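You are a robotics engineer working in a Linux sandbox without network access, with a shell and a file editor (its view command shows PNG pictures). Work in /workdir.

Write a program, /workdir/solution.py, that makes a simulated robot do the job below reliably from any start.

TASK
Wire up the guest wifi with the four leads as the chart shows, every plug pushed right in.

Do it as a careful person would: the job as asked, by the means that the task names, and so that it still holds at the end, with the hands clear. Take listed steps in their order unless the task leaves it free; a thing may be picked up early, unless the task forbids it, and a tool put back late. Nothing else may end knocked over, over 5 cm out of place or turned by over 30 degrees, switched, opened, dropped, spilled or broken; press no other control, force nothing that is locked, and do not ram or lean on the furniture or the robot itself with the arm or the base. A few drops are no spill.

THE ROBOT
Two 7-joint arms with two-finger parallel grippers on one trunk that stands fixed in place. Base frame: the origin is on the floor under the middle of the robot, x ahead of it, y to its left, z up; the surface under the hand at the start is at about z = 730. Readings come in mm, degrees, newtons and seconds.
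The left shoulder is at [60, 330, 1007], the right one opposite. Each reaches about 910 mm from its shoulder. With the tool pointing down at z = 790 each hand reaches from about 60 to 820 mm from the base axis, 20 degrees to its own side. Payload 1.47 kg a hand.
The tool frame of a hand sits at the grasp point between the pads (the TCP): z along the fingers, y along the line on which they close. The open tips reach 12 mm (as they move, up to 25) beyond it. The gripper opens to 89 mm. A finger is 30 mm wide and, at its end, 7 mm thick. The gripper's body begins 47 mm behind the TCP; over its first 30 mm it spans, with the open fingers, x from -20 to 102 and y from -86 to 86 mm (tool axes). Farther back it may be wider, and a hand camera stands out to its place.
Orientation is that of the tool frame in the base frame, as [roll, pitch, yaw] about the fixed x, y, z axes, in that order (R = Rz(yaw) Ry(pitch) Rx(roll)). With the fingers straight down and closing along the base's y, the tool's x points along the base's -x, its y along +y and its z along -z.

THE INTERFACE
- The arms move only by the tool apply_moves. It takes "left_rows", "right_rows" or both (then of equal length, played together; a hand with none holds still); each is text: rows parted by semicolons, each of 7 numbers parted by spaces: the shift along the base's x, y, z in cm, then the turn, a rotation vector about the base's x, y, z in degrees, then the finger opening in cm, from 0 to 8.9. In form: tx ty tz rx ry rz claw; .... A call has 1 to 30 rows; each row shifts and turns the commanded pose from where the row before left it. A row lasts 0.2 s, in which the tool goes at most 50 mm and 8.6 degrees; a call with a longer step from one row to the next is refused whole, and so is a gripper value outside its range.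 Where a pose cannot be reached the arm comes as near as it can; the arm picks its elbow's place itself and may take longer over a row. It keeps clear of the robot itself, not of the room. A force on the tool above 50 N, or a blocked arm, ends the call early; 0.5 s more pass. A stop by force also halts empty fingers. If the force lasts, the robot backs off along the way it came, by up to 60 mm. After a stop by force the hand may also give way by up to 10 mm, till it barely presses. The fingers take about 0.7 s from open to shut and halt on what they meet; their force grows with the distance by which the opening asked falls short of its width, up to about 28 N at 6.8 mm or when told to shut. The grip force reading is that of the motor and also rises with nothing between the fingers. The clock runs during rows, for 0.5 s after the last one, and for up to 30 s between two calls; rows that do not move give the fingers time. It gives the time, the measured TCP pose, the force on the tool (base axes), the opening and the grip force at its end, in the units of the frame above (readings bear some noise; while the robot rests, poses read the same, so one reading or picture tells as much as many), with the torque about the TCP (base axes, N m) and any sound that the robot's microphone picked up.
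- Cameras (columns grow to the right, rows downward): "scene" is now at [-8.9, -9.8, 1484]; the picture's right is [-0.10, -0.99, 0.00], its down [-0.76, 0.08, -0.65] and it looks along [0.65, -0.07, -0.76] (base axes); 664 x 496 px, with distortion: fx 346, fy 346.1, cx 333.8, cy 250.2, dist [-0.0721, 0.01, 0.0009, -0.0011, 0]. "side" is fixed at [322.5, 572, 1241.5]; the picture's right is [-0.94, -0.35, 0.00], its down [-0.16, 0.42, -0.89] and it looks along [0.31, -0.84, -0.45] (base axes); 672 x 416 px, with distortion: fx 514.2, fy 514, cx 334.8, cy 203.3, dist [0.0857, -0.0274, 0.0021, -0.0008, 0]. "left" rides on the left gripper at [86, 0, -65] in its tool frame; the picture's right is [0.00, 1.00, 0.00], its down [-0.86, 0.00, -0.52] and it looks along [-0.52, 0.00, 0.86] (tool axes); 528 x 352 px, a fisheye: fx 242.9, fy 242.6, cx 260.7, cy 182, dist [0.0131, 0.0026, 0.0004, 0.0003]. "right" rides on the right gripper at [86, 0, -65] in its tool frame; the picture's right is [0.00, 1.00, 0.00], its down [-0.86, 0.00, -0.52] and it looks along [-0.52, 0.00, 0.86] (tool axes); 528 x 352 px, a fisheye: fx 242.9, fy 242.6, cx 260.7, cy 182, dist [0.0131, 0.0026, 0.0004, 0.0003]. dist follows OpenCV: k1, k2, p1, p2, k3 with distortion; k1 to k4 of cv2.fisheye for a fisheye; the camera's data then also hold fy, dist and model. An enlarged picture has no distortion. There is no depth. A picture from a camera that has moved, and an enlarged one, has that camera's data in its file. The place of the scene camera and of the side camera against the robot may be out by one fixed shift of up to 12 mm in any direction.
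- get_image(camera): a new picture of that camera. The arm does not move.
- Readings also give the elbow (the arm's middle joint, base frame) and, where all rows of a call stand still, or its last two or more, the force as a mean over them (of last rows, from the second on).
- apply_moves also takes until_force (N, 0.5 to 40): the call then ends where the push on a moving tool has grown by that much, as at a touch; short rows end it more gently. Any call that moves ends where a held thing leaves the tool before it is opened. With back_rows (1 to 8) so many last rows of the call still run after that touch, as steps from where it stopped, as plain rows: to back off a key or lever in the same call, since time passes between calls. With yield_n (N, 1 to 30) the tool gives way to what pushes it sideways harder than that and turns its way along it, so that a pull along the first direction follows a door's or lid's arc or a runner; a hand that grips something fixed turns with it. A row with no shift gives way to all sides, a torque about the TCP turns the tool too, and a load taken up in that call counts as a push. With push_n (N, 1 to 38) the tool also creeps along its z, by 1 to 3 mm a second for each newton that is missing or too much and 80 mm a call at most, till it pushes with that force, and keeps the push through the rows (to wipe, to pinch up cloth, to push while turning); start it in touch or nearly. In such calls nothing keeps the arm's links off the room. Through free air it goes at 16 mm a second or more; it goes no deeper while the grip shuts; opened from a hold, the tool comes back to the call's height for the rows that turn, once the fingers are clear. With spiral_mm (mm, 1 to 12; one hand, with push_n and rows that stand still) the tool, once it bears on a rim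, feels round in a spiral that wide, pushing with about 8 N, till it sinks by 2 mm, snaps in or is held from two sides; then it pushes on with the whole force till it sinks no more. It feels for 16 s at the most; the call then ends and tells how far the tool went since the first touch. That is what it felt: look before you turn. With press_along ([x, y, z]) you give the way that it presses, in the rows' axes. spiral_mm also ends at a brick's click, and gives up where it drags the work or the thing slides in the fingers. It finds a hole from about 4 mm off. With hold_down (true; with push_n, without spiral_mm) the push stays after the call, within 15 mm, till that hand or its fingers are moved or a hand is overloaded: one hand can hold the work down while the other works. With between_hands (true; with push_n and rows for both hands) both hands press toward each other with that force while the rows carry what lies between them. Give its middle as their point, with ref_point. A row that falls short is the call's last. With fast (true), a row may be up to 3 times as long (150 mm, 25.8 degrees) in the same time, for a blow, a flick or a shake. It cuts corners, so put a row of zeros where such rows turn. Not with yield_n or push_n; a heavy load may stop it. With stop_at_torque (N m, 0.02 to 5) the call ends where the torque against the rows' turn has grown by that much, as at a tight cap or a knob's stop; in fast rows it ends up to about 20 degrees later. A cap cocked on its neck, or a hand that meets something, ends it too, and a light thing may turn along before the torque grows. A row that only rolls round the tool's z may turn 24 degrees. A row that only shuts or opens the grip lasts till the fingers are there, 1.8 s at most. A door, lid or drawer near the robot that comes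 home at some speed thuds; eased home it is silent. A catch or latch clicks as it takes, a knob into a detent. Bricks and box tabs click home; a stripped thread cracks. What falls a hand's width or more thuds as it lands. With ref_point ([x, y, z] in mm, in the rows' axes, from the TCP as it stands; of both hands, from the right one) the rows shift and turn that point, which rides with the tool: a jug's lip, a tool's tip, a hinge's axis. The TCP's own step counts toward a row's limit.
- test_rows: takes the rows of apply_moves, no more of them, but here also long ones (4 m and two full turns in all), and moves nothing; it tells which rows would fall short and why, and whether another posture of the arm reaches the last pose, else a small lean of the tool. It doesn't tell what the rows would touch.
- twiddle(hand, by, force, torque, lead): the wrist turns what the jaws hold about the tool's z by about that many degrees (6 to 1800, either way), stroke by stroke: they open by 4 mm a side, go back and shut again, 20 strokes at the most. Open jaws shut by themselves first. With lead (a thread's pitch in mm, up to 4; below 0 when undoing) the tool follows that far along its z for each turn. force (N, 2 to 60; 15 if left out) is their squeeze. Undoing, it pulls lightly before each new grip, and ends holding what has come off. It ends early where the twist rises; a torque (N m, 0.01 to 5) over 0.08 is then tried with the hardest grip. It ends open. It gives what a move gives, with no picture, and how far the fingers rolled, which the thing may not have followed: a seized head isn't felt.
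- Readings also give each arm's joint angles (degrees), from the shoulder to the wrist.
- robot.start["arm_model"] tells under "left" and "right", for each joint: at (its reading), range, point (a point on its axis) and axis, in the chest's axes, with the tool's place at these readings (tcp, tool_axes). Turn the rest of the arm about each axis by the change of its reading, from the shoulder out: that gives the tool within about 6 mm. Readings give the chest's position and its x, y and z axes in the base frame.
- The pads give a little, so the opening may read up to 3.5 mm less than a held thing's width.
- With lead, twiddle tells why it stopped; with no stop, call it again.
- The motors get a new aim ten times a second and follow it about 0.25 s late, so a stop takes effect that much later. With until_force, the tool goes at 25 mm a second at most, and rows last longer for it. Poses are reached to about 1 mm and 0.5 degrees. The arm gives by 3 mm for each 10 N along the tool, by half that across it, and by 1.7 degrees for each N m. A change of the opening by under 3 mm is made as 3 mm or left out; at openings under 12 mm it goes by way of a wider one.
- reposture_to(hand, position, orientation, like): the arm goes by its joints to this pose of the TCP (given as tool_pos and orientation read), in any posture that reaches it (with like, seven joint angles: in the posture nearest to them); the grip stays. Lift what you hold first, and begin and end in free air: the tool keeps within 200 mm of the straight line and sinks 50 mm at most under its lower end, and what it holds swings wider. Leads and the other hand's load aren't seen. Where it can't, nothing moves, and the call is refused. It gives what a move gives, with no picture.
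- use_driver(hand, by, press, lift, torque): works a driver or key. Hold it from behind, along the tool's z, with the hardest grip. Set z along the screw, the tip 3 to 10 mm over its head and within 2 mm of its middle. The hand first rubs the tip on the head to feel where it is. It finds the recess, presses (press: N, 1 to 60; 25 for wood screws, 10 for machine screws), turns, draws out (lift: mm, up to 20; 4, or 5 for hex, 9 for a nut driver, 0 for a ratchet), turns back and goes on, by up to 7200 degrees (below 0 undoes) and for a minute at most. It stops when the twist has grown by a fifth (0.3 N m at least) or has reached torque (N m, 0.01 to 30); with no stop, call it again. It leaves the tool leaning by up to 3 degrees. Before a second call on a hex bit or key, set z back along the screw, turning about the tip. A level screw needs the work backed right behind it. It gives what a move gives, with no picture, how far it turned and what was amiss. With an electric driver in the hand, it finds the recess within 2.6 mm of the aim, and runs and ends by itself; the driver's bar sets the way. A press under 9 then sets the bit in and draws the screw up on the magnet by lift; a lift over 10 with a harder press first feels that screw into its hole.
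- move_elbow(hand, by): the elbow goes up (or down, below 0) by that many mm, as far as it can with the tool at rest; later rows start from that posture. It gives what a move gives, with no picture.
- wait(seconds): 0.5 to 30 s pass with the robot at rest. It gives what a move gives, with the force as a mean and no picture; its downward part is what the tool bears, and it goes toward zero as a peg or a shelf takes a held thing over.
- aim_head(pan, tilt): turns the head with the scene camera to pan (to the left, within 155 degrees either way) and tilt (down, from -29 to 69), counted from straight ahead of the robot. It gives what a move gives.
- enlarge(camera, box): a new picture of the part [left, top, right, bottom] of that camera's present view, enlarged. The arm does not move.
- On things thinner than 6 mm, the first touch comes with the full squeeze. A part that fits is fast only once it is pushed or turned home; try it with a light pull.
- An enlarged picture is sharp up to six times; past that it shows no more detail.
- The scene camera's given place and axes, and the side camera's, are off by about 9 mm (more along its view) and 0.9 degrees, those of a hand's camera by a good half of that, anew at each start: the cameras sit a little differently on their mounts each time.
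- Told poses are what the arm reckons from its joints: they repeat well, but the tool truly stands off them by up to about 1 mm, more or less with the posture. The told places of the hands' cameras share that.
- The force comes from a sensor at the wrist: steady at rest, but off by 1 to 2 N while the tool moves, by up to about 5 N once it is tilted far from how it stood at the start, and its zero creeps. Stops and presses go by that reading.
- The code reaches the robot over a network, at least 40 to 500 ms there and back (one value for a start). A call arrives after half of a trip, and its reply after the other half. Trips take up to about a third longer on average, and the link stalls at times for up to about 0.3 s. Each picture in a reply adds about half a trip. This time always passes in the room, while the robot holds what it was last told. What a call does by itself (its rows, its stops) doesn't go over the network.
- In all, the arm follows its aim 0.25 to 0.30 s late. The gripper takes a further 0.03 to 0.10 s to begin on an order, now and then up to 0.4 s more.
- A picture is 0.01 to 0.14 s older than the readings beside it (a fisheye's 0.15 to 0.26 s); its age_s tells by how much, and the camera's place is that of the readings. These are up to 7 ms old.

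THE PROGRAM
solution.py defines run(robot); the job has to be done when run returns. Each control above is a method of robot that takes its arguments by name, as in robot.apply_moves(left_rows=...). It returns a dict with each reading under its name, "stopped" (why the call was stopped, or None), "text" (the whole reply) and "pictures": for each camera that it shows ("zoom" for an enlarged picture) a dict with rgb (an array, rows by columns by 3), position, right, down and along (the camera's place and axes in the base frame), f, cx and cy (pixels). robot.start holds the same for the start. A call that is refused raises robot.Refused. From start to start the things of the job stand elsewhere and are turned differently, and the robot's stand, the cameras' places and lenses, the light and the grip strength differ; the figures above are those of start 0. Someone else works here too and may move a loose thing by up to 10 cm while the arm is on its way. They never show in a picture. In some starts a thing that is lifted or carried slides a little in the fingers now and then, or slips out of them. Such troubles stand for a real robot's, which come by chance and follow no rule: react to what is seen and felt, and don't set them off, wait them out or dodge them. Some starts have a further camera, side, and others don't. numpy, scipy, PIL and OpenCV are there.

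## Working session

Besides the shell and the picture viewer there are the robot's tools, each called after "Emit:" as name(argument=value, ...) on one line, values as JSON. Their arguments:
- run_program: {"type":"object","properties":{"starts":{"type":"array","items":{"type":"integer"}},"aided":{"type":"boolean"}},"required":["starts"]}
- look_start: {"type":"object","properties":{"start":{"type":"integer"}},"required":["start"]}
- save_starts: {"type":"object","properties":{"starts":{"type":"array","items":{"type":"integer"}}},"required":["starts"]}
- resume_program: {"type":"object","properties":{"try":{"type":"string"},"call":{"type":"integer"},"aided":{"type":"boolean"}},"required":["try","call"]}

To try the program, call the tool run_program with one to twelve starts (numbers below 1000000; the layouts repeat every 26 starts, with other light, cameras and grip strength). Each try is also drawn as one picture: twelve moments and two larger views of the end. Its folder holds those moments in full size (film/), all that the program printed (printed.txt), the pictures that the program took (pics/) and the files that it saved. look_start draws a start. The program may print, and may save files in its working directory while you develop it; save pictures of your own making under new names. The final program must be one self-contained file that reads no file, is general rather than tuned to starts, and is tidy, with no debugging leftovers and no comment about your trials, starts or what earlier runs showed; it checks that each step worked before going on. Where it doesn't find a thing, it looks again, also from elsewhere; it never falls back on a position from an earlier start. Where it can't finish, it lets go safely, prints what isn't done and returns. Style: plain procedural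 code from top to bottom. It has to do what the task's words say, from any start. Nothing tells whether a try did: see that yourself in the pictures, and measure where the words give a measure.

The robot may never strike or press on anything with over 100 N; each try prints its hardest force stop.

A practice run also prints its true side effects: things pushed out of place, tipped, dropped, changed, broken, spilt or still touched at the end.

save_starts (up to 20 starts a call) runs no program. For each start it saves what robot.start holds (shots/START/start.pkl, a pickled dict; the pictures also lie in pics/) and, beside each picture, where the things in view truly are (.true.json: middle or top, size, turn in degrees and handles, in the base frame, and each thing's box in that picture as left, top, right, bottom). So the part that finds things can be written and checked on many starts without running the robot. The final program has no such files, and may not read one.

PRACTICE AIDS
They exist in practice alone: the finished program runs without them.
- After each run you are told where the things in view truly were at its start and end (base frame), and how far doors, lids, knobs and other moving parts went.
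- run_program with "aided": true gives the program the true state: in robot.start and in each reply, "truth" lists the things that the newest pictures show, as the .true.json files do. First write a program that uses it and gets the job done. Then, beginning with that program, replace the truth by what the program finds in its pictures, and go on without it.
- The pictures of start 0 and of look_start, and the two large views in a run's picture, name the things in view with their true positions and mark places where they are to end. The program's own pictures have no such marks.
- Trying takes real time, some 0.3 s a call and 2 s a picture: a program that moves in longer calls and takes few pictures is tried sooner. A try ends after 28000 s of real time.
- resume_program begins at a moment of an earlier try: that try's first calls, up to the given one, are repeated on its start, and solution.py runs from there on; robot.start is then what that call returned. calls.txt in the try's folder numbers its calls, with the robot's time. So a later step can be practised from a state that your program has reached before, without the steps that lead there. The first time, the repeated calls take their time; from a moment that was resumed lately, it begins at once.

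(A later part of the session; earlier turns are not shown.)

View /workdir/v/a.png

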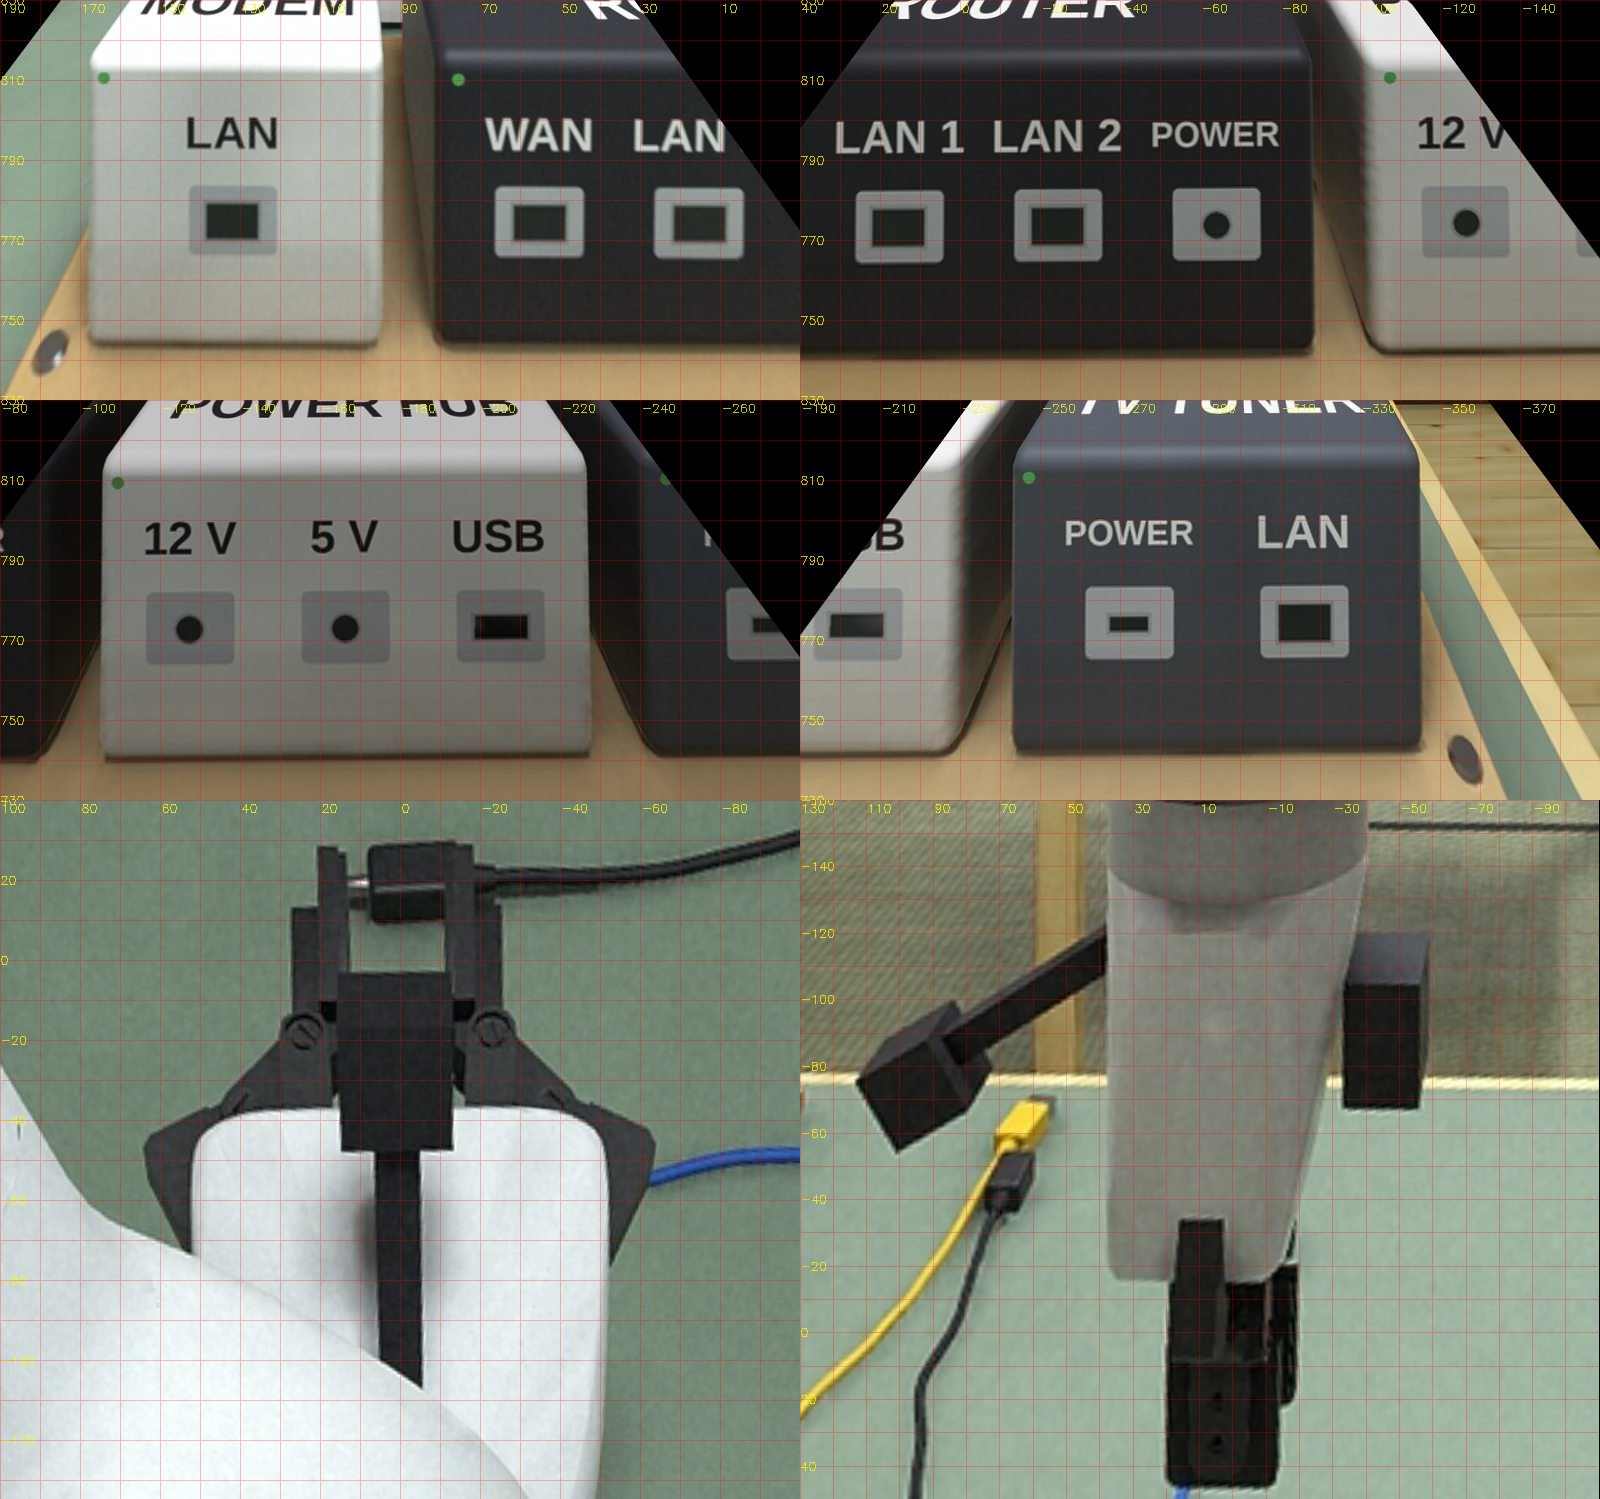

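```bash
cd /workdir; mkdir -p src; cat > src/a_base.py <<'E'
"""Wire up the guest wifi: plug the four leads into the sockets that the chart names.

Units are mm, degrees and newtons; places are in the robot's base frame.
"""
from types import SimpleNamespace

import cv2
import numpy as np
from scipy.optimize import least_squares
from scipy.spatial.transform import Rotation

UP = np.array([0.0, 0.0, 1.0])
TABLE = 730.0

# The boxes on their board: left and right edge along the row, brightness of front and top.
BOXES = [(259.9, 186.9, 0.75, 1.0), (173.9, 4.4, 0.1, 0.2), (-13.1, -135.1, 0.75, 1.0), (-150.6, -252.6, 0.22, 0.35)]
BOX_TOP = TABLE + 88
SOCKET_Z = TABLE + 45.5
# Sockets from left to right: name, kind, place along the row.
SOCKETS = [("MODEM LAN", "network", 224.2), ("ROUTER WAN", "network", 147.4), ("ROUTER LAN 1", "network", 107.6),
           ("ROUTER LAN 2", "network", 67.8), ("ROUTER POWER", "round", 28.0), ("POWER HUB 12 V", "round", -34.7),
           ("POWER HUB 5 V", "round", -73.6), ("POWER HUB USB", "usb", -112.5),
           ("TV TUNER POWER", "small", -180.1), ("TV TUNER LAN", "network", -224.2)]
# Metal tips: length, width, height.
TIPS = {"network": (13.0, 12.0, 8.0), "round": (10.0, 5.5, 5.5), "usb": (9.0, 12.0, 4.6), "small": (6.0, 8.4, 2.6)}

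SIDE = {"left": 1, "right": -1}
FINGER_REACH = 25.0

world = SimpleNamespace()


# ---------------------------------------------------------------- geometry

def heading_axis(heading):
    a = np.radians(heading)
    return np.array([np.cos(a), np.sin(a), 0.0])


def frame(heading, pitch=0.0, roll=0.0):
    """Axes (ahead, left, up) of a thing with that heading, nose raised by pitch."""
    return Rotation.from_euler("ZYX", [heading, -pitch, roll], degrees=True).as_matrix()


def tool_axes(heading, tilt, roll=0.0):
    """Fingers down and leaning ahead by tilt, with the hand camera on the leading side."""
    return frame(heading, 0.0, roll) @ frame(0.0, tilt) @ np.diag([1.0, -1.0, -1.0])


def wrap(angle, middle=0.0):
    return (angle - middle + 180.0) % 360.0 - 180.0 + middle


def socket_place(index, board=None):
    x, y, z, heading = world.board if board is None else board
    return np.array([x, y, z]) + SOCKETS[index][2] * heading_axis(heading + 90)


def camera_pose(pic, error=None):
    """Place and axes (right, down, along) of a picture's camera, with its mounting error taken out."""
    error = world.mount[pic["camera"]] if error is None else error
    axes = np.column_stack([pic["right"], pic["down"], pic["along"]])
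    return pic["position"] + axes @ error[:3], axes @ Rotation.from_rotvec(error[3:], degrees=True).as_matrix()


def project(pic, points, error=None):
    place, axes = camera_pose(pic, error)
    x, y, z = np.moveaxis((np.asarray(points, float) - place) @ axes, -1, 0)
    k = pic.get("dist")
    if pic.get("model") == "fisheye":
        r = np.hypot(x, y) + 1e-9
        t = np.arctan2(r, z)
        gain = t * (1 + k[0] * t ** 2 + k[1] * t ** 4 + k[2] * t ** 6 + k[3] * t ** 8) / r
        a, b = x * gain, y * gain
    else:
        a, b = x / np.maximum(z, 1.0), y / np.maximum(z, 1.0)
        if k is not None:
            r2 = a * a + b * b
            gain = 1 + k[0] * r2 + k[1] * r2 ** 2 + k[4] * r2 ** 3
            a, b = (a * gain + 2 * k[2] * a * b + k[3] * (r2 + 2 * a * a),
                    b * gain + k[2] * (r2 + 2 * b * b) + 2 * k[3] * a * b)
    return np.stack([pic["cx"] + pic["f"] * a, pic["cy"] + pic.get("fy", pic["f"]) * b], -1)


def in_picture(pic, pixels, margin=1.0):
    height, width = pic["rgb"].shape[:2]
    return ((pixels >= margin) & (pixels <= [width - 1 - margin, height - 1 - margin])).all(-1)


def sample(image, pixels):
    pixels = np.asarray(pixels, np.float32)
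    flat = pixels.reshape(-1, pixels.shape[-2], 2)
    values = cv2.remap(image, flat, None, cv2.INTER_LINEAR, borderMode=cv2.BORDER_REPLICATE)
    return values.reshape(pixels.shape[:-1] + image.shape[2:])


def plane_grid(middle, across, down, half_width, half_height, scale):
    """Points of a plane, laid out as a picture with scale pixels to the mm."""
    u = np.arange(-round(half_width * scale), round(half_width * scale) + 1) / scale
    v = np.arange(-round(half_height * scale), round(half_height * scale) + 1) / scale
    return middle + u[None, :, None] * across + v[:, None, None] * down


def blur(image, sigma):
    return cv2.GaussianBlur(np.asarray(image, np.float32), (0, 0), sigma)


# ---------------------------------------------------------------- the robot

def call(name, **arguments):
    reply = getattr(world.robot, name)(**arguments)
    if "left_tool_pos" in reply:
        world.now = reply
    world.heard += [line for line in reply["text"].splitlines() if line.startswith("heard")]
    return reply


def tool_pose(hand):
    turn = Rotation.from_euler("xyz", world.now[hand + "_orientation"], degrees=True)
    return np.array(world.now[hand + "_tool_pos"], float), turn.as_matrix()


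def force(hand):
    return np.array(world.now[hand + "_ft_force"], float)


def rows_text(rows):
    return ";".join(" ".join("%.4f" % value for value in row) for row in rows)


def rows_through(start, poses, opening, step, turn):
    rows = []
    for pose in poses:
        shift = pose[0] - start[0]
        twist = Rotation.from_matrix(pose[1] @ start[1].T).as_rotvec(degrees=True)
        count = int(max(1, np.ceil(np.linalg.norm(shift) / step), np.ceil(np.linalg.norm(twist) / turn)))
        rows += [np.r_[shift / 10 / count, twist / count, opening / 10]] * count
        start = pose
    return rows


def move(hand, poses, opening=None, step=40.0, turn=8.4, rest=0, **options):
    """Take a hand through poses (place, axes). True if it got to the last one without a stop."""
    opening = world.opening[hand] = world.opening[hand] if opening is None else opening
    rows = rows_through(world.aim[hand], poses, opening, step, turn)
    rows += [np.r_[np.zeros(6), opening / 10]] * rest
    goal = poses[-1] if poses else world.aim[hand]
    for first in range(0, len(rows), 30):
        if call("apply_moves", **{hand + "_rows": rows_text(rows[first:first + 30])}, **options)["stopped"]:
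            world.aim[hand] = tool_pose(hand)
            return False
    place, axes = tool_pose(hand)
    arrived = np.linalg.norm(place - goal[0]) < 3 + 0.4 * np.linalg.norm(force(hand))
    arrived = arrived and Rotation.from_matrix(axes @ goal[1].T).magnitude() < np.radians(4)
    world.aim[hand] = goal if arrived else (place, axes)
    return arrived


def park(hand):
    """Put an arm beside the work, in a posture that leaves the wrist free to turn both ways."""
    side = SIDE[hand]
    place, axes = np.array([430.0, 430.0 * side - 30.0, 960.0]), tool_axes(0.0, 10.0)
    call("reposture_to", hand=hand, position=place.tolist(),
         orientation=Rotation.from_matrix(axes).as_euler("xyz", degrees=True).tolist(),
         like=[-10.0, 0.0, -10.0, 140.0, 0.0, 35.0, -15.0 * side])
    world.aim[hand] = tool_pose(hand)


def present_view(camera):
    """The camera's data for its whole picture as it stands now."""
    view = dict(world.views[camera])
    if camera in SIDE:
        place, axes = tool_pose(camera)
        view["position"] = place + axes @ view["position"]
        for key in ("right", "down", "along"):
            view[key] = axes @ view[key]
    return view


def look(camera, points):
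    """An enlarged picture that holds the points."""
    view = present_view(camera)
    pixels = project(view, points).reshape(-1, 2)
    size = np.array(view["rgb"].shape[1::-1])
    low = np.clip(pixels.min(0), 0, size - 60)
    high = np.clip(pixels.max(0), low + 60, size)
    reply = call("enlarge", camera=camera, box=[int(value) for value in np.r_[low, high]])
    return dict(reply["pictures"]["zoom"], camera=camera)


def begin(robot):
    world.robot, world.now, world.heard = robot, robot.start, []
    world.aim = {hand: tool_pose(hand) for hand in SIDE}
    world.opening = {hand: 89.0 for hand in SIDE}
    world.mount = {camera: np.zeros(6) for camera in ("left", "right", "scene")}
    world.views = {}
    for hand in SIDE:
        view = world.views[hand] = dict(robot.start["pictures"][hand], camera=hand)
        place, axes = tool_pose(hand)
        view["position"] = (view["position"] - place) @ axes
        for key in ("right", "down", "along"):
            view[key] = view[key] @ axes
    for hand in SIDE:
        park(hand)
    call("aim_head", pan=-3.0, tilt=48.0)
    world.views["scene"] = dict(call("get_image", camera="scene")["pictures"]["scene"], camera="scene")

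E
cat > src/b_board.py <<'E'

# ---------------------------------------------------------------- the board with its sockets

def board_pattern():
    """Points on the boxes (depth, along the row, height over the sockets) and their brightness."""
    points = []
    for left, right, front, top in BOXES:
        for along in np.arange(right + 5, left - 2, 8.0):
            points += [(0, along, height, front) for height in (-26, -16, 32)]
            points += [(depth, along, BOX_TOP - SOCKET_Z, top) for depth in (6, 38, 72)]
            points += [(-7, along, -32, 0.6)]
            if all(abs(along - socket[2]) > 14 for socket in SOCKETS):
                points += [(0, along, 0, front)]
    for _, _, along in SOCKETS:
        points += [(0, along + a, b, 0.55) for a in (-9, 9) for b in (-6, 0, 6)] + [(0, along, 0, 0.1)] * 3
    points = np.array(points, float)
    return points[:, :3], points[:, 3]


def match_board(pic, guess, spans, steps):
    """Search round a guess (x, y, z, heading) for the pose at which the boxes' pattern fits best."""
    points, shade = board_pattern()
    grey = np.sqrt(pic["rgb"].astype(np.float32).mean(2))
    pixel = np.linalg.norm(np.asarray(guess[:3]) - pic["position"]) / pic["f"]
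    best, spans, steps = np.array(guess, float), np.array(spans, float), np.array(steps, float)
    for _ in range(3):
        soft = blur(grey, max(0.7, 0.4 * steps[1] / pixel))
        offsets = [np.arange(-span, span + 0.01, step) for span, step in zip(spans, steps)]
        places = best[:3] + np.stack(np.meshgrid(*offsets[:3]), -1).reshape(-1, 3)
        trials = []
        for heading in best[3] + offsets[3]:
            pixels = project(pic, places[:, None] + points @ frame(heading).T)
            seen = in_picture(pic, pixels)
            count = seen.sum(1, keepdims=True) + 1e-9
            a, b = sample(soft, pixels) * seen, np.sqrt(shade) * seen
            a, b = [(v - v.sum(1, keepdims=True) / count) * seen for v in (a, b)]
            scores = (a * b).sum(1) / np.sqrt((a * a).sum(1) * (b * b).sum(1) + 1e-9) * (count[:, 0] > 90)
            trials.append((scores.max(), *places[scores.argmax()], heading))
        score, *best = max(trials)
        best, spans, steps = np.array(best), steps * (spans > 0), steps / 2.5
    return best, score


def edge_strength(image, sigma):
    soft = blur(image, sigma)
    return np.sqrt(np.hypot(*np.gradient(soft)))


def socket_outline(kind, scale):
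    grid = plane_grid(np.zeros(2), np.array([1.0, 0]), np.array([0, 1.0]), 14, 12, scale)
    u, v = np.abs(np.moveaxis(grid, -1, 0))
    _, width, height = TIPS[kind]
    plate = np.maximum(u - 11, v - 9)
    hole = np.hypot(u, v) - width / 2 if kind == "round" else np.maximum(u - width / 2, v - height / 2)
    return (np.exp(-(plate / 0.7) ** 2) + np.exp(-((hole - 0.7) / 0.8) ** 2)).astype(np.float32)


def peak(scores):
    """Highest score and its (column, row), to a fraction of a pixel."""
    _, top, _, (x, y) = cv2.minMaxLoc(scores[1:-1, 1:-1])
    lines = scores[y + 1, x:x + 3], scores[y:y + 3, x + 1]
    fine = [np.clip((a - c) / (2 * min(a - 2 * b + c, -1e-6)), -1, 1) for a, b, c in lines]
    return top, np.array([x + 1, y + 1]) + fine


def see_sockets(pic, board, reach):
    """Pixels of the empty sockets that a picture shows within reach of where the board's pose puts them."""
    scale, right, found = 4, heading_axis(board[3] - 90), {}
    grey = np.log(pic["rgb"].astype(np.float32).mean(2) + 20)
    for index, (_, kind, _) in enumerate(SOCKETS):
        middle = socket_place(index, board)
        if not in_picture(pic, project(pic, plane_grid(middle, right, -UP, 13, 11, 0.2))).all():
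            continue
        patch = sample(grey, project(pic, plane_grid(middle, right, -UP, 14 + reach, 12 + reach, scale)))
        scores = cv2.matchTemplate(edge_strength(patch, 1.5), socket_outline(kind, scale), cv2.TM_CCOEFF_NORMED)
        score, spot = peak(scores)
        u, v = spot / scale - reach
        if score > (0.35 if pic["camera"] == "scene" else 0.55):
            found[index] = project(pic, middle + u * right - v * UP)
    return found


def adjust(sightings):
    """Fit the board's pose and the cameras' mounting errors to all sockets seen."""
    cameras = list(world.mount)
    leeway = np.array([[4.0] * 3 + [0.6] * 3] * 2 + [[7.0] * 3 + [0.7] * 3])

    def misfit(x):
        board, mounts, sags = x[:4], x[4:22].reshape(3, 6), x[22:].reshape(-1, 3)
        terms = [(mounts / leeway).ravel(), sags.ravel() / 0.45, [(board[2] - SOCKET_Z) / 0.4]]
        for (pic, found), sag in zip(sightings, sags):
            places = np.array([socket_place(index, board) for index in found]) + sag
            off = project(pic, places, mounts[cameras.index(pic["camera"])]) - np.array(list(found.values()))
            terms.append(off.ravel() / 0.5)
        return np.concatenate(terms)

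    start = np.r_[world.board, np.ravel([world.mount[camera] for camera in cameras]), np.zeros(3 * len(sightings))]
    result = least_squares(misfit, start, loss="soft_l1", f_scale=2.0)
    world.board = result.x[:4]
    world.mount = dict(zip(cameras, result.x[4:22].reshape(3, 6)))
    return result


def viewing_pose(target, heading, tilt, distance, slope):
    """Tool pose that puts the hand camera at that distance from a target, looking down on it by slope."""
    axes = tool_axes(heading, tilt)
    eye = target - distance * frame(heading, -slope)[:, 0]
    return eye - axes @ [86.0, 0.0, -65.0], axes


def row_points(along, half):
    """Corners of a stretch of the boxes' fronts."""
    left = heading_axis(world.board[3] + 90)
    return plane_grid(world.board[:3] + along * left, left, UP, half, 40, 0.025)


def find_board():
    pic = look("scene", plane_grid(np.array([700.0, -40, TABLE + 30]), heading_axis(90), heading_axis(0), 420, 210, 1 / 70))
    world.board, score = match_board(pic, [720, -40, SOCKET_Z, 0], [140, 200, 0, 24], [10, 10, 1, 3])
    print("scene", np.round(world.board, 1), round(score, 2))
    pic = look("scene", row_points(0, 280))
    world.board, score = match_board(pic, world.board, [8, 8, 0, 2], [4, 4, 1, 1])
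    sightings = [(pic, see_sockets(pic, world.board, 6))]
    for hand, side in SIDE.items():
        views = ((130, 0, 60, 190, 42), (170, 25, 50, 150, 48), (30, -30, 45, 150, 52), (110, 0, 35, 140, 58))
        for number, (along, swing, tilt, distance, slope) in enumerate(views):
            target = world.board[:3] + side * along * heading_axis(world.board[3] + 90)
            ok = move(hand, [viewing_pose(target, world.board[3] + side * swing, tilt, distance, slope)], rest=2)
            pic = look(hand, row_points(side * along, 120 if number == 0 else 80))
            pose = world.board
            if number == 0:
                pose, score = match_board(pic, pose, [36, 36, 12, 3], [6, 6, 6, 3])
            found = see_sockets(pic, pose, 10)
            if found:
                sightings.append((pic, found))
                adjust(sightings)
            print(hand, ok, np.round(pose, 1), round(score, 2), list(found), world.now[hand + "_joint angles"])
        park(hand)
    sightings = [(pic, see_sockets(pic, world.board, 3)) for pic, _ in sightings]
    res = adjust([sighting for sighting in sightings if sighting[1]])
    print("board", np.round(world.board, 2), "cost", round(res.cost, 1), len(res.fun), {k: np.round(v, 1).tolist() for k, v in world.mount.items()})

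E
cat > src/z_dev.py <<'E'

import pickle as _pk, time as _tm
_LOG = []
_call = call
def call(name, **a):
    r = _call(name, **a)
    for k, p in r.get("pictures", {}).items():
        import sys
        f = sys._getframe(1); tags = []
        while f and f.f_code.co_name != "run": tags.append(f.f_code.co_name); f = f.f_back
        q = dict(p, camera=a.get("camera"), tags=tags, truth=r.get("truth"), t=world.now["t"], tool={h: tool_pose(h) for h in SIDE},
                 opening={h: world.now[h + "_opening"] for h in SIDE}, mount={c: v.copy() for c, v in world.mount.items()}, board=getattr(world, "board", None), note=getattr(world, "note", None))
        q["rgb"] = cv2.imencode(".png", p["rgb"])[1]
        _LOG.append(q)
    return r
_run = run
def run(robot):
    try:
        _run(robot)
    finally:
        _pk.dump(_LOG, open("log.pkl", "wb"))
E
cat > src/m_survey.py <<'E'

def run(robot):
    begin(robot)
    print(world.now["text"])
    find_board()
    L = heading_axis(90); A = heading_axis(0)
    look("scene", plane_grid(world.board[:3] + [190, 0, 110], L, UP, 250, 125, 1 / 125))
    for y in (150, -230):
        look("scene", plane_grid(np.array([530.0, y, TABLE]), L, A, 220, 220, 1 / 110))
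    print(world.now["t"])
E
cat src/a_base.py src/b_board.py src/m_survey.py src/z_dev.py > solution.py
```

```text
(no output)
```

Emit:
run_program(starts=[1], aided=true)

```text
start 1: the program ran to its end; ended at 52 s after 27 calls; force stops 0; side effects: none; picture: runs/010_start1/film.png
truly, at the start (base frame, mm): blue lead middle [496.0, -37.0, 733.0]; blue network plug middle [488.0, 116.0, 737.0], turned 3.0 degrees; blue network plug middle [503.0, -191.0, 737.0], turned -174.0 degrees; black lead middle [548.0, 35.0, 733.0]; black round plug middle [588.0, 176.0, 737.0], turned -20.0 degrees; black round plug middle [520.0, -109.0, 737.0], turned 173.0 degrees; white lead middle [601.0, -81.0, 733.0]; white usb plug middle [602.0, 66.0, 737.0], turned -1.0 degrees; white small usb plug middle [598.0, -226.0, 737.0], turned 179.0 degrees; yellow lead middle [662.0, 27.0, 733.0]; yellow network plug middle [652.0, 260.0, 737.0], turned 2.0 degrees; yellow network plug middle [669.0, -207.0, 737.0], turned -178.0 degrees; short pale slat middle [640.0, 311.0, 740.0], turned -1.0 degrees; short red slat middle [650.0, 357.0, 740.0], turned 0.0 degrees
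truly, at the end (base frame, mm): blue lead middle [496.0, -37.0, 733.0]; blue network plug middle [488.0, 116.0, 737.0], turned 3.0 degrees; blue network plug middle [503.0, -191.0, 737.0], turned -174.0 degrees; black lead middle [548.0, 35.0, 733.0]; black round plug middle [588.0, 176.0, 737.0], turned -20.0 degrees; black round plug middle [520.0, -109.0, 737.0], turned 173.0 degrees; white lead middle [601.0, -81.0, 733.0]; white usb plug middle [602.0, 66.0, 737.0], turned -1.0 degrees; white small usb plug middle [598.0, -226.0, 737.0], turned 179.0 degrees; yellow lead middle [662.0, 27.0, 733.0]; yellow network plug middle [652.0, 260.0, 737.0], turned 2.0 degrees; yellow network plug middle [669.0, -207.0, 737.0], turned -178.0 degrees; short red slat middle [528.0, 520.0, 740.0], turned -90.0 degrees; short pale slat middle [645.0, 403.0, 740.0], turned 1.0 degrees; short red slat middle [650.0, 357.0, 740.0], turned 0.0 degrees; short pale slat middle [640.0, 311.0, 740.0], turned -1.0 degrees
t: 8.9
left_tool_pos: [430.0, 399.9, 959.7]
left_orientation: [-179.8, -10.0, 0.0]
left_ft_force: [0.0, -0.1, -0.1]
left_moment: [0.03, 0.0, 0.01]
left_opening: 88.7
left_gripper_force: 0.0
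left_joint angles: [-11.6, -24.9, 0.0, 145.0, 2.3, 50.1, -12.9]
left_elbow: [-14.1, 314.9, 1294.9]
right_tool_pos: [430.2, -459.6, 959.8]
right_orientation: [179.9, -9.8, 0.2]
right_ft_force: [-0.3, 0.0, 0.1]
right_moment: [0.0, -0.04, 0.0]
right_opening: 88.7
right_gripper_force: 0.1
right_joint angles: [13.9, -25.1, -32.3, 141.5, -13.3, 51.2, -9.6]
right_elbow: [-15.0, -377.2, 1291.1]
chest position: [-0.1, 0.0, 1007.1]
chest axes: [[1.0, 0.0, 0.0], [0.0, 1.0, 0.0], [0.0, 0.0, 1.0]]
head pan, tilt: [-3.1, 48.0]
scene [ 7.012e+02 -4.720e+01  7.755e+02 -4.000e-01] 0.98
left True [ 7.143e+02 -3.870e+01  7.721e+02 -2.000e-01] 0.99 [0, 1, 2, 3, 4] [-88.6, -62.9, 122.5, 137.2, 9.1, -34.1, 60.1]
left True [ 7.131e+02 -4.110e+01  7.755e+02  2.000e-01] 0.99 [0, 1, 2] [-89.5, -65.3, 119.9, 117.2, 16.6, 7.7, 67.1]
left True [ 7.143e+02 -4.220e+01  7.755e+02  1.000e-01] 0.99 [2, 3, 4, 5] [-135.6, -41.6, 152.4, 120.0, -35.9, -30.6, 40.2]
left True [ 7.144e+02 -4.200e+01  7.755e+02  2.000e-01] 0.99 [1, 2, 3, 4] [-118.7, -35.9, 143.8, 122.4, -16.6, -2.6, 52.8]
right True [ 7.160e+02 -4.380e+01  7.716e+02 -2.000e-01] 0.99 [5, 6, 7, 8, 9] [8.2, 44.6, 23.3, 135.8, 32.4, -66.2, -16.7]
right True [ 7.143e+02 -4.230e+01  7.754e+02  1.000e-01] 0.99 [6, 7, 8, 9] [19.2, 51.7, 23.8, 104.7, 78.2, -58.1, -38.3]
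right True [ 7.142e+02 -4.250e+01  7.754e+02  1.000e-01] 0.99 [4, 5, 6, 7] [-13.0, 39.2, 34.4, 131.0, 9.5, -28.6, -33.8]
right True [714.1 -42.9 775.5   0. ] 0.99 [5, 6, 7, 8] [54.1, 33.9, -24.1, 121.3, 76.7, -7.1, -41.3]
board [ 7.1414e+02 -4.2920e+01  7.7545e+02  3.0000e-02] cost 4.3 132 {'left': [1.5, -1.8, -3.0, -0.1, 0.4, 0.4], 'right': [-2.2, -1.5, -3.6, -0.1, 0.3, -0.2], 'scene': [-2.3, -2.4, 5.9, 0.4, -0.1, -0.3]}
49.1
```

```bash
cd /workdir && ls && ls runs && cat src/a_base.py
```

```text
ba.py
devlib.py
e1.py
e2.py
e3.py
e4.py
e5.py
geo.py
mont.py
pics
runs
shots
solution.py
src
start0
v
002_start1
004_start0
005_start0
006_start0
007_start0
008_start0
009_start0
010_start1
"""Wire up the guest wifi: plug the four leads into the sockets that the chart names.

Units are mm, degrees and newtons; places are in the robot's base frame.
"""
from types import SimpleNamespace

import cv2
import numpy as np
from scipy.optimize import least_squares
from scipy.spatial.transform import Rotation

UP = np.array([0.0, 0.0, 1.0])
TABLE = 730.0

# The boxes on their board: left and right edge along the row, brightness of front and top.
BOXES = [(259.9, 186.9, 0.75, 1.0), (173.9, 4.4, 0.1, 0.2), (-13.1, -135.1, 0.75, 1.0), (-150.6, -252.6, 0.22, 0.35)]
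BOX_TOP = TABLE + 88
SOCKET_Z = TABLE + 45.5
# Sockets from left to right: name, kind, place along the row.
SOCKETS = [("MODEM LAN", "network", 224.2), ("ROUTER WAN", "network", 147.4), ("ROUTER LAN 1", "network", 107.6),
           ("ROUTER LAN 2", "network", 67.8), ("ROUTER POWER", "round", 28.0), ("POWER HUB 12 V", "round", -34.7),
           ("POWER HUB 5 V", "round", -73.6), ("POWER HUB USB", "usb", -112.5),
           ("TV TUNER POWER", "small", -180.1), ("TV TUNER LAN", "network", -224.2)]
# Metal tips: length, width, height.
TIPS = {"network": (13.0, 12.0, 8.0), "round": (10.0, 5.5, 5.5), "usb": (9.0, 12.0, 4.6), "small": (6.0, 8.4, 2.6)}

SIDE = {"left": 1, "right": -1}
FINGER_REACH = 25.0

world = SimpleNamespace()


# ---------------------------------------------------------------- geometry

def heading_axis(heading):
    a = np.radians(heading)
    return np.array([np.cos(a), np.sin(a), 0.0])


def frame(heading, pitch=0.0, roll=0.0):
    """Axes (ahead, left, up) of a thing with that heading, nose raised by pitch."""
    return Rotation.from_euler("ZYX", [heading, -pitch, roll], degrees=True).as_matrix()


def tool_axes(heading, tilt, roll=0.0):
    """Fingers down and leaning ahead by tilt, with the hand camera on the leading side."""
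    return frame(heading, 0.0, roll) @ frame(0.0, tilt) @ np.diag([1.0, -1.0, -1.0])


def wrap(angle, middle=0.0):
    return (angle - middle + 180.0) % 360.0 - 180.0 + middle


def socket_place(index, board=None):
    x, y, z, heading = world.board if board is None else board
    return np.array([x, y, z]) + SOCKETS[index][2] * heading_axis(heading + 90)


def camera_pose(pic, error=None):
    """Place and axes (right, down, along) of a picture's camera, with its mounting error taken out."""
    error = world.mount[pic["camera"]] if error is None else error
    axes = np.column_stack([pic["right"], pic["down"], pic["along"]])
    return pic["position"] + axes @ error[:3], axes @ Rotation.from_rotvec(error[3:], degrees=True).as_matrix()


def project(pic, points, error=None):
    place, axes = camera_pose(pic, error)
    x, y, z = np.moveaxis((np.asarray(points, float) - place) @ axes, -1, 0)
    k = pic.get("dist")
    if pic.get("model") == "fisheye":
        r = np.hypot(x, y) + 1e-9
        t = np.arctan2(r, z)
        gain = t * (1 + k[0] * t ** 2 + k[1] * t ** 4 + k[2] * t ** 6 + k[3] * t ** 8) / r
        a, b = x * gain, y * gain
    else:
        a, b = x / np.maximum(z, 1.0), y / np.maximum(z, 1.0)
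        if k is not None:
            r2 = a * a + b * b
            gain = 1 + k[0] * r2 + k[1] * r2 ** 2 + k[4] * r2 ** 3
            a, b = (a * gain + 2 * k[2] * a * b + k[3] * (r2 + 2 * a * a),
                    b * gain + k[2] * (r2 + 2 * b * b) + 2 * k[3] * a * b)
    return np.stack([pic["cx"] + pic["f"] * a, pic["cy"] + pic.get("fy", pic["f"]) * b], -1)


def in_picture(pic, pixels, margin=1.0):
    height, width = pic["rgb"].shape[:2]
    return ((pixels >= margin) & (pixels <= [width - 1 - margin, height - 1 - margin])).all(-1)


def sample(image, pixels):
    pixels = np.asarray(pixels, np.float32)
    flat = pixels.reshape(-1, pixels.shape[-2], 2)
    values = cv2.remap(image, flat, None, cv2.INTER_LINEAR, borderMode=cv2.BORDER_REPLICATE)
    return values.reshape(pixels.shape[:-1] + image.shape[2:])


def plane_grid(middle, across, down, half_width, half_height, scale):
    """Points of a plane, laid out as a picture with scale pixels to the mm."""
    u = np.arange(-round(half_width * scale), round(half_width * scale) + 1) / scale
    v = np.arange(-round(half_height * scale), round(half_height * scale) + 1) / scale
    return middle + u[None, :, None] * across + v[:, None, None] * down


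def blur(image, sigma):
    return cv2.GaussianBlur(np.asarray(image, np.float32), (0, 0), sigma)


# ---------------------------------------------------------------- the robot

def call(name, **arguments):
    reply = getattr(world.robot, name)(**arguments)
    if "left_tool_pos" in reply:
        world.now = reply
    world.heard += [line for line in reply["text"].splitlines() if line.startswith("heard")]
    return reply


def tool_pose(hand):
    turn = Rotation.from_euler("xyz", world.now[hand + "_orientation"], degrees=True)
    return np.array(world.now[hand + "_tool_pos"], float), turn.as_matrix()


def force(hand):
    return np.array(world.now[hand + "_ft_force"], float)


def rows_text(rows):
    return ";".join(" ".join("%.4f" % value for value in row) for row in rows)


def rows_through(start, poses, opening, step, turn):
    rows = []
    for pose in poses:
        shift = pose[0] - start[0]
        twist = Rotation.from_matrix(pose[1] @ start[1].T).as_rotvec(degrees=True)
        count = int(max(1, np.ceil(np.linalg.norm(shift) / step), np.ceil(np.linalg.norm(twist) / turn)))
        rows += [np.r_[shift / 10 / count, twist / count, opening / 10]] * count
        start = pose
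    return rows


def move(hand, poses, opening=None, step=40.0, turn=8.4, rest=0, **options):
    """Take a hand through poses (place, axes). True if it got to the last one without a stop."""
    opening = world.opening[hand] = world.opening[hand] if opening is None else opening
    rows = rows_through(world.aim[hand], poses, opening, step, turn)
    rows += [np.r_[np.zeros(6), opening / 10]] * rest
    goal = poses[-1] if poses else world.aim[hand]
    for first in range(0, len(rows), 30):
        if call("apply_moves", **{hand + "_rows": rows_text(rows[first:first + 30])}, **options)["stopped"]:
            world.aim[hand] = tool_pose(hand)
            return False
    place, axes = tool_pose(hand)
    arrived = np.linalg.norm(place - goal[0]) < 3 + 0.4 * np.linalg.norm(force(hand))
    arrived = arrived and Rotation.from_matrix(axes @ goal[1].T).magnitude() < np.radians(4)
    world.aim[hand] = goal if arrived else (place, axes)
    return arrived


def park(hand):
    """Put an arm beside the work, in a posture that leaves the wrist free to turn both ways."""
    side = SIDE[hand]
    place, axes = np.array([430.0, 430.0 * side - 30.0, 960.0]), tool_axes(0.0, 10.0)
    call("reposture_to", hand=hand, position=place.tolist(),
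         orientation=Rotation.from_matrix(axes).as_euler("xyz", degrees=True).tolist(),
         like=[-10.0, 0.0, -10.0, 140.0, 0.0, 35.0, -15.0 * side])
    world.aim[hand] = tool_pose(hand)


def present_view(camera):
    """The camera's data for its whole picture as it stands now."""
    view = dict(world.views[camera])
    if camera in SIDE:
        place, axes = tool_pose(camera)
        view["position"] = place + axes @ view["position"]
        for key in ("right", "down", "along"):
            view[key] = axes @ view[key]
    return view


def look(camera, points):
    """An enlarged picture that holds the points."""
    view = present_view(camera)
    pixels = project(view, points).reshape(-1, 2)
    size = np.array(view["rgb"].shape[1::-1])
    low = np.clip(pixels.min(0), 0, size - 60)
    high = np.clip(pixels.max(0), low + 60, size)
    reply = call("enlarge", camera=camera, box=[int(value) for value in np.r_[low, high]])
    return dict(reply["pictures"]["zoom"], camera=camera)


def begin(robot):
    world.robot, world.now, world.heard = robot, robot.start, []
    world.aim = {hand: tool_pose(hand) for hand in SIDE}
    world.opening = {hand: 89.0 for hand in SIDE}
    world.mount = {camera: np.zeros(6) for camera in ("left", "right", "scene")}
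    world.views = {}
    for hand in SIDE:
        view = world.views[hand] = dict(robot.start["pictures"][hand], camera=hand)
        place, axes = tool_pose(hand)
        view["position"] = (view["position"] - place) @ axes
        for key in ("right", "down", "along"):
            view[key] = view[key] @ axes
    for hand in SIDE:
        park(hand)
    call("aim_head", pan=-3.0, tilt=48.0)
    world.views["scene"] = dict(call("get_image", camera="scene")["pictures"]["scene"], camera="scene")
```

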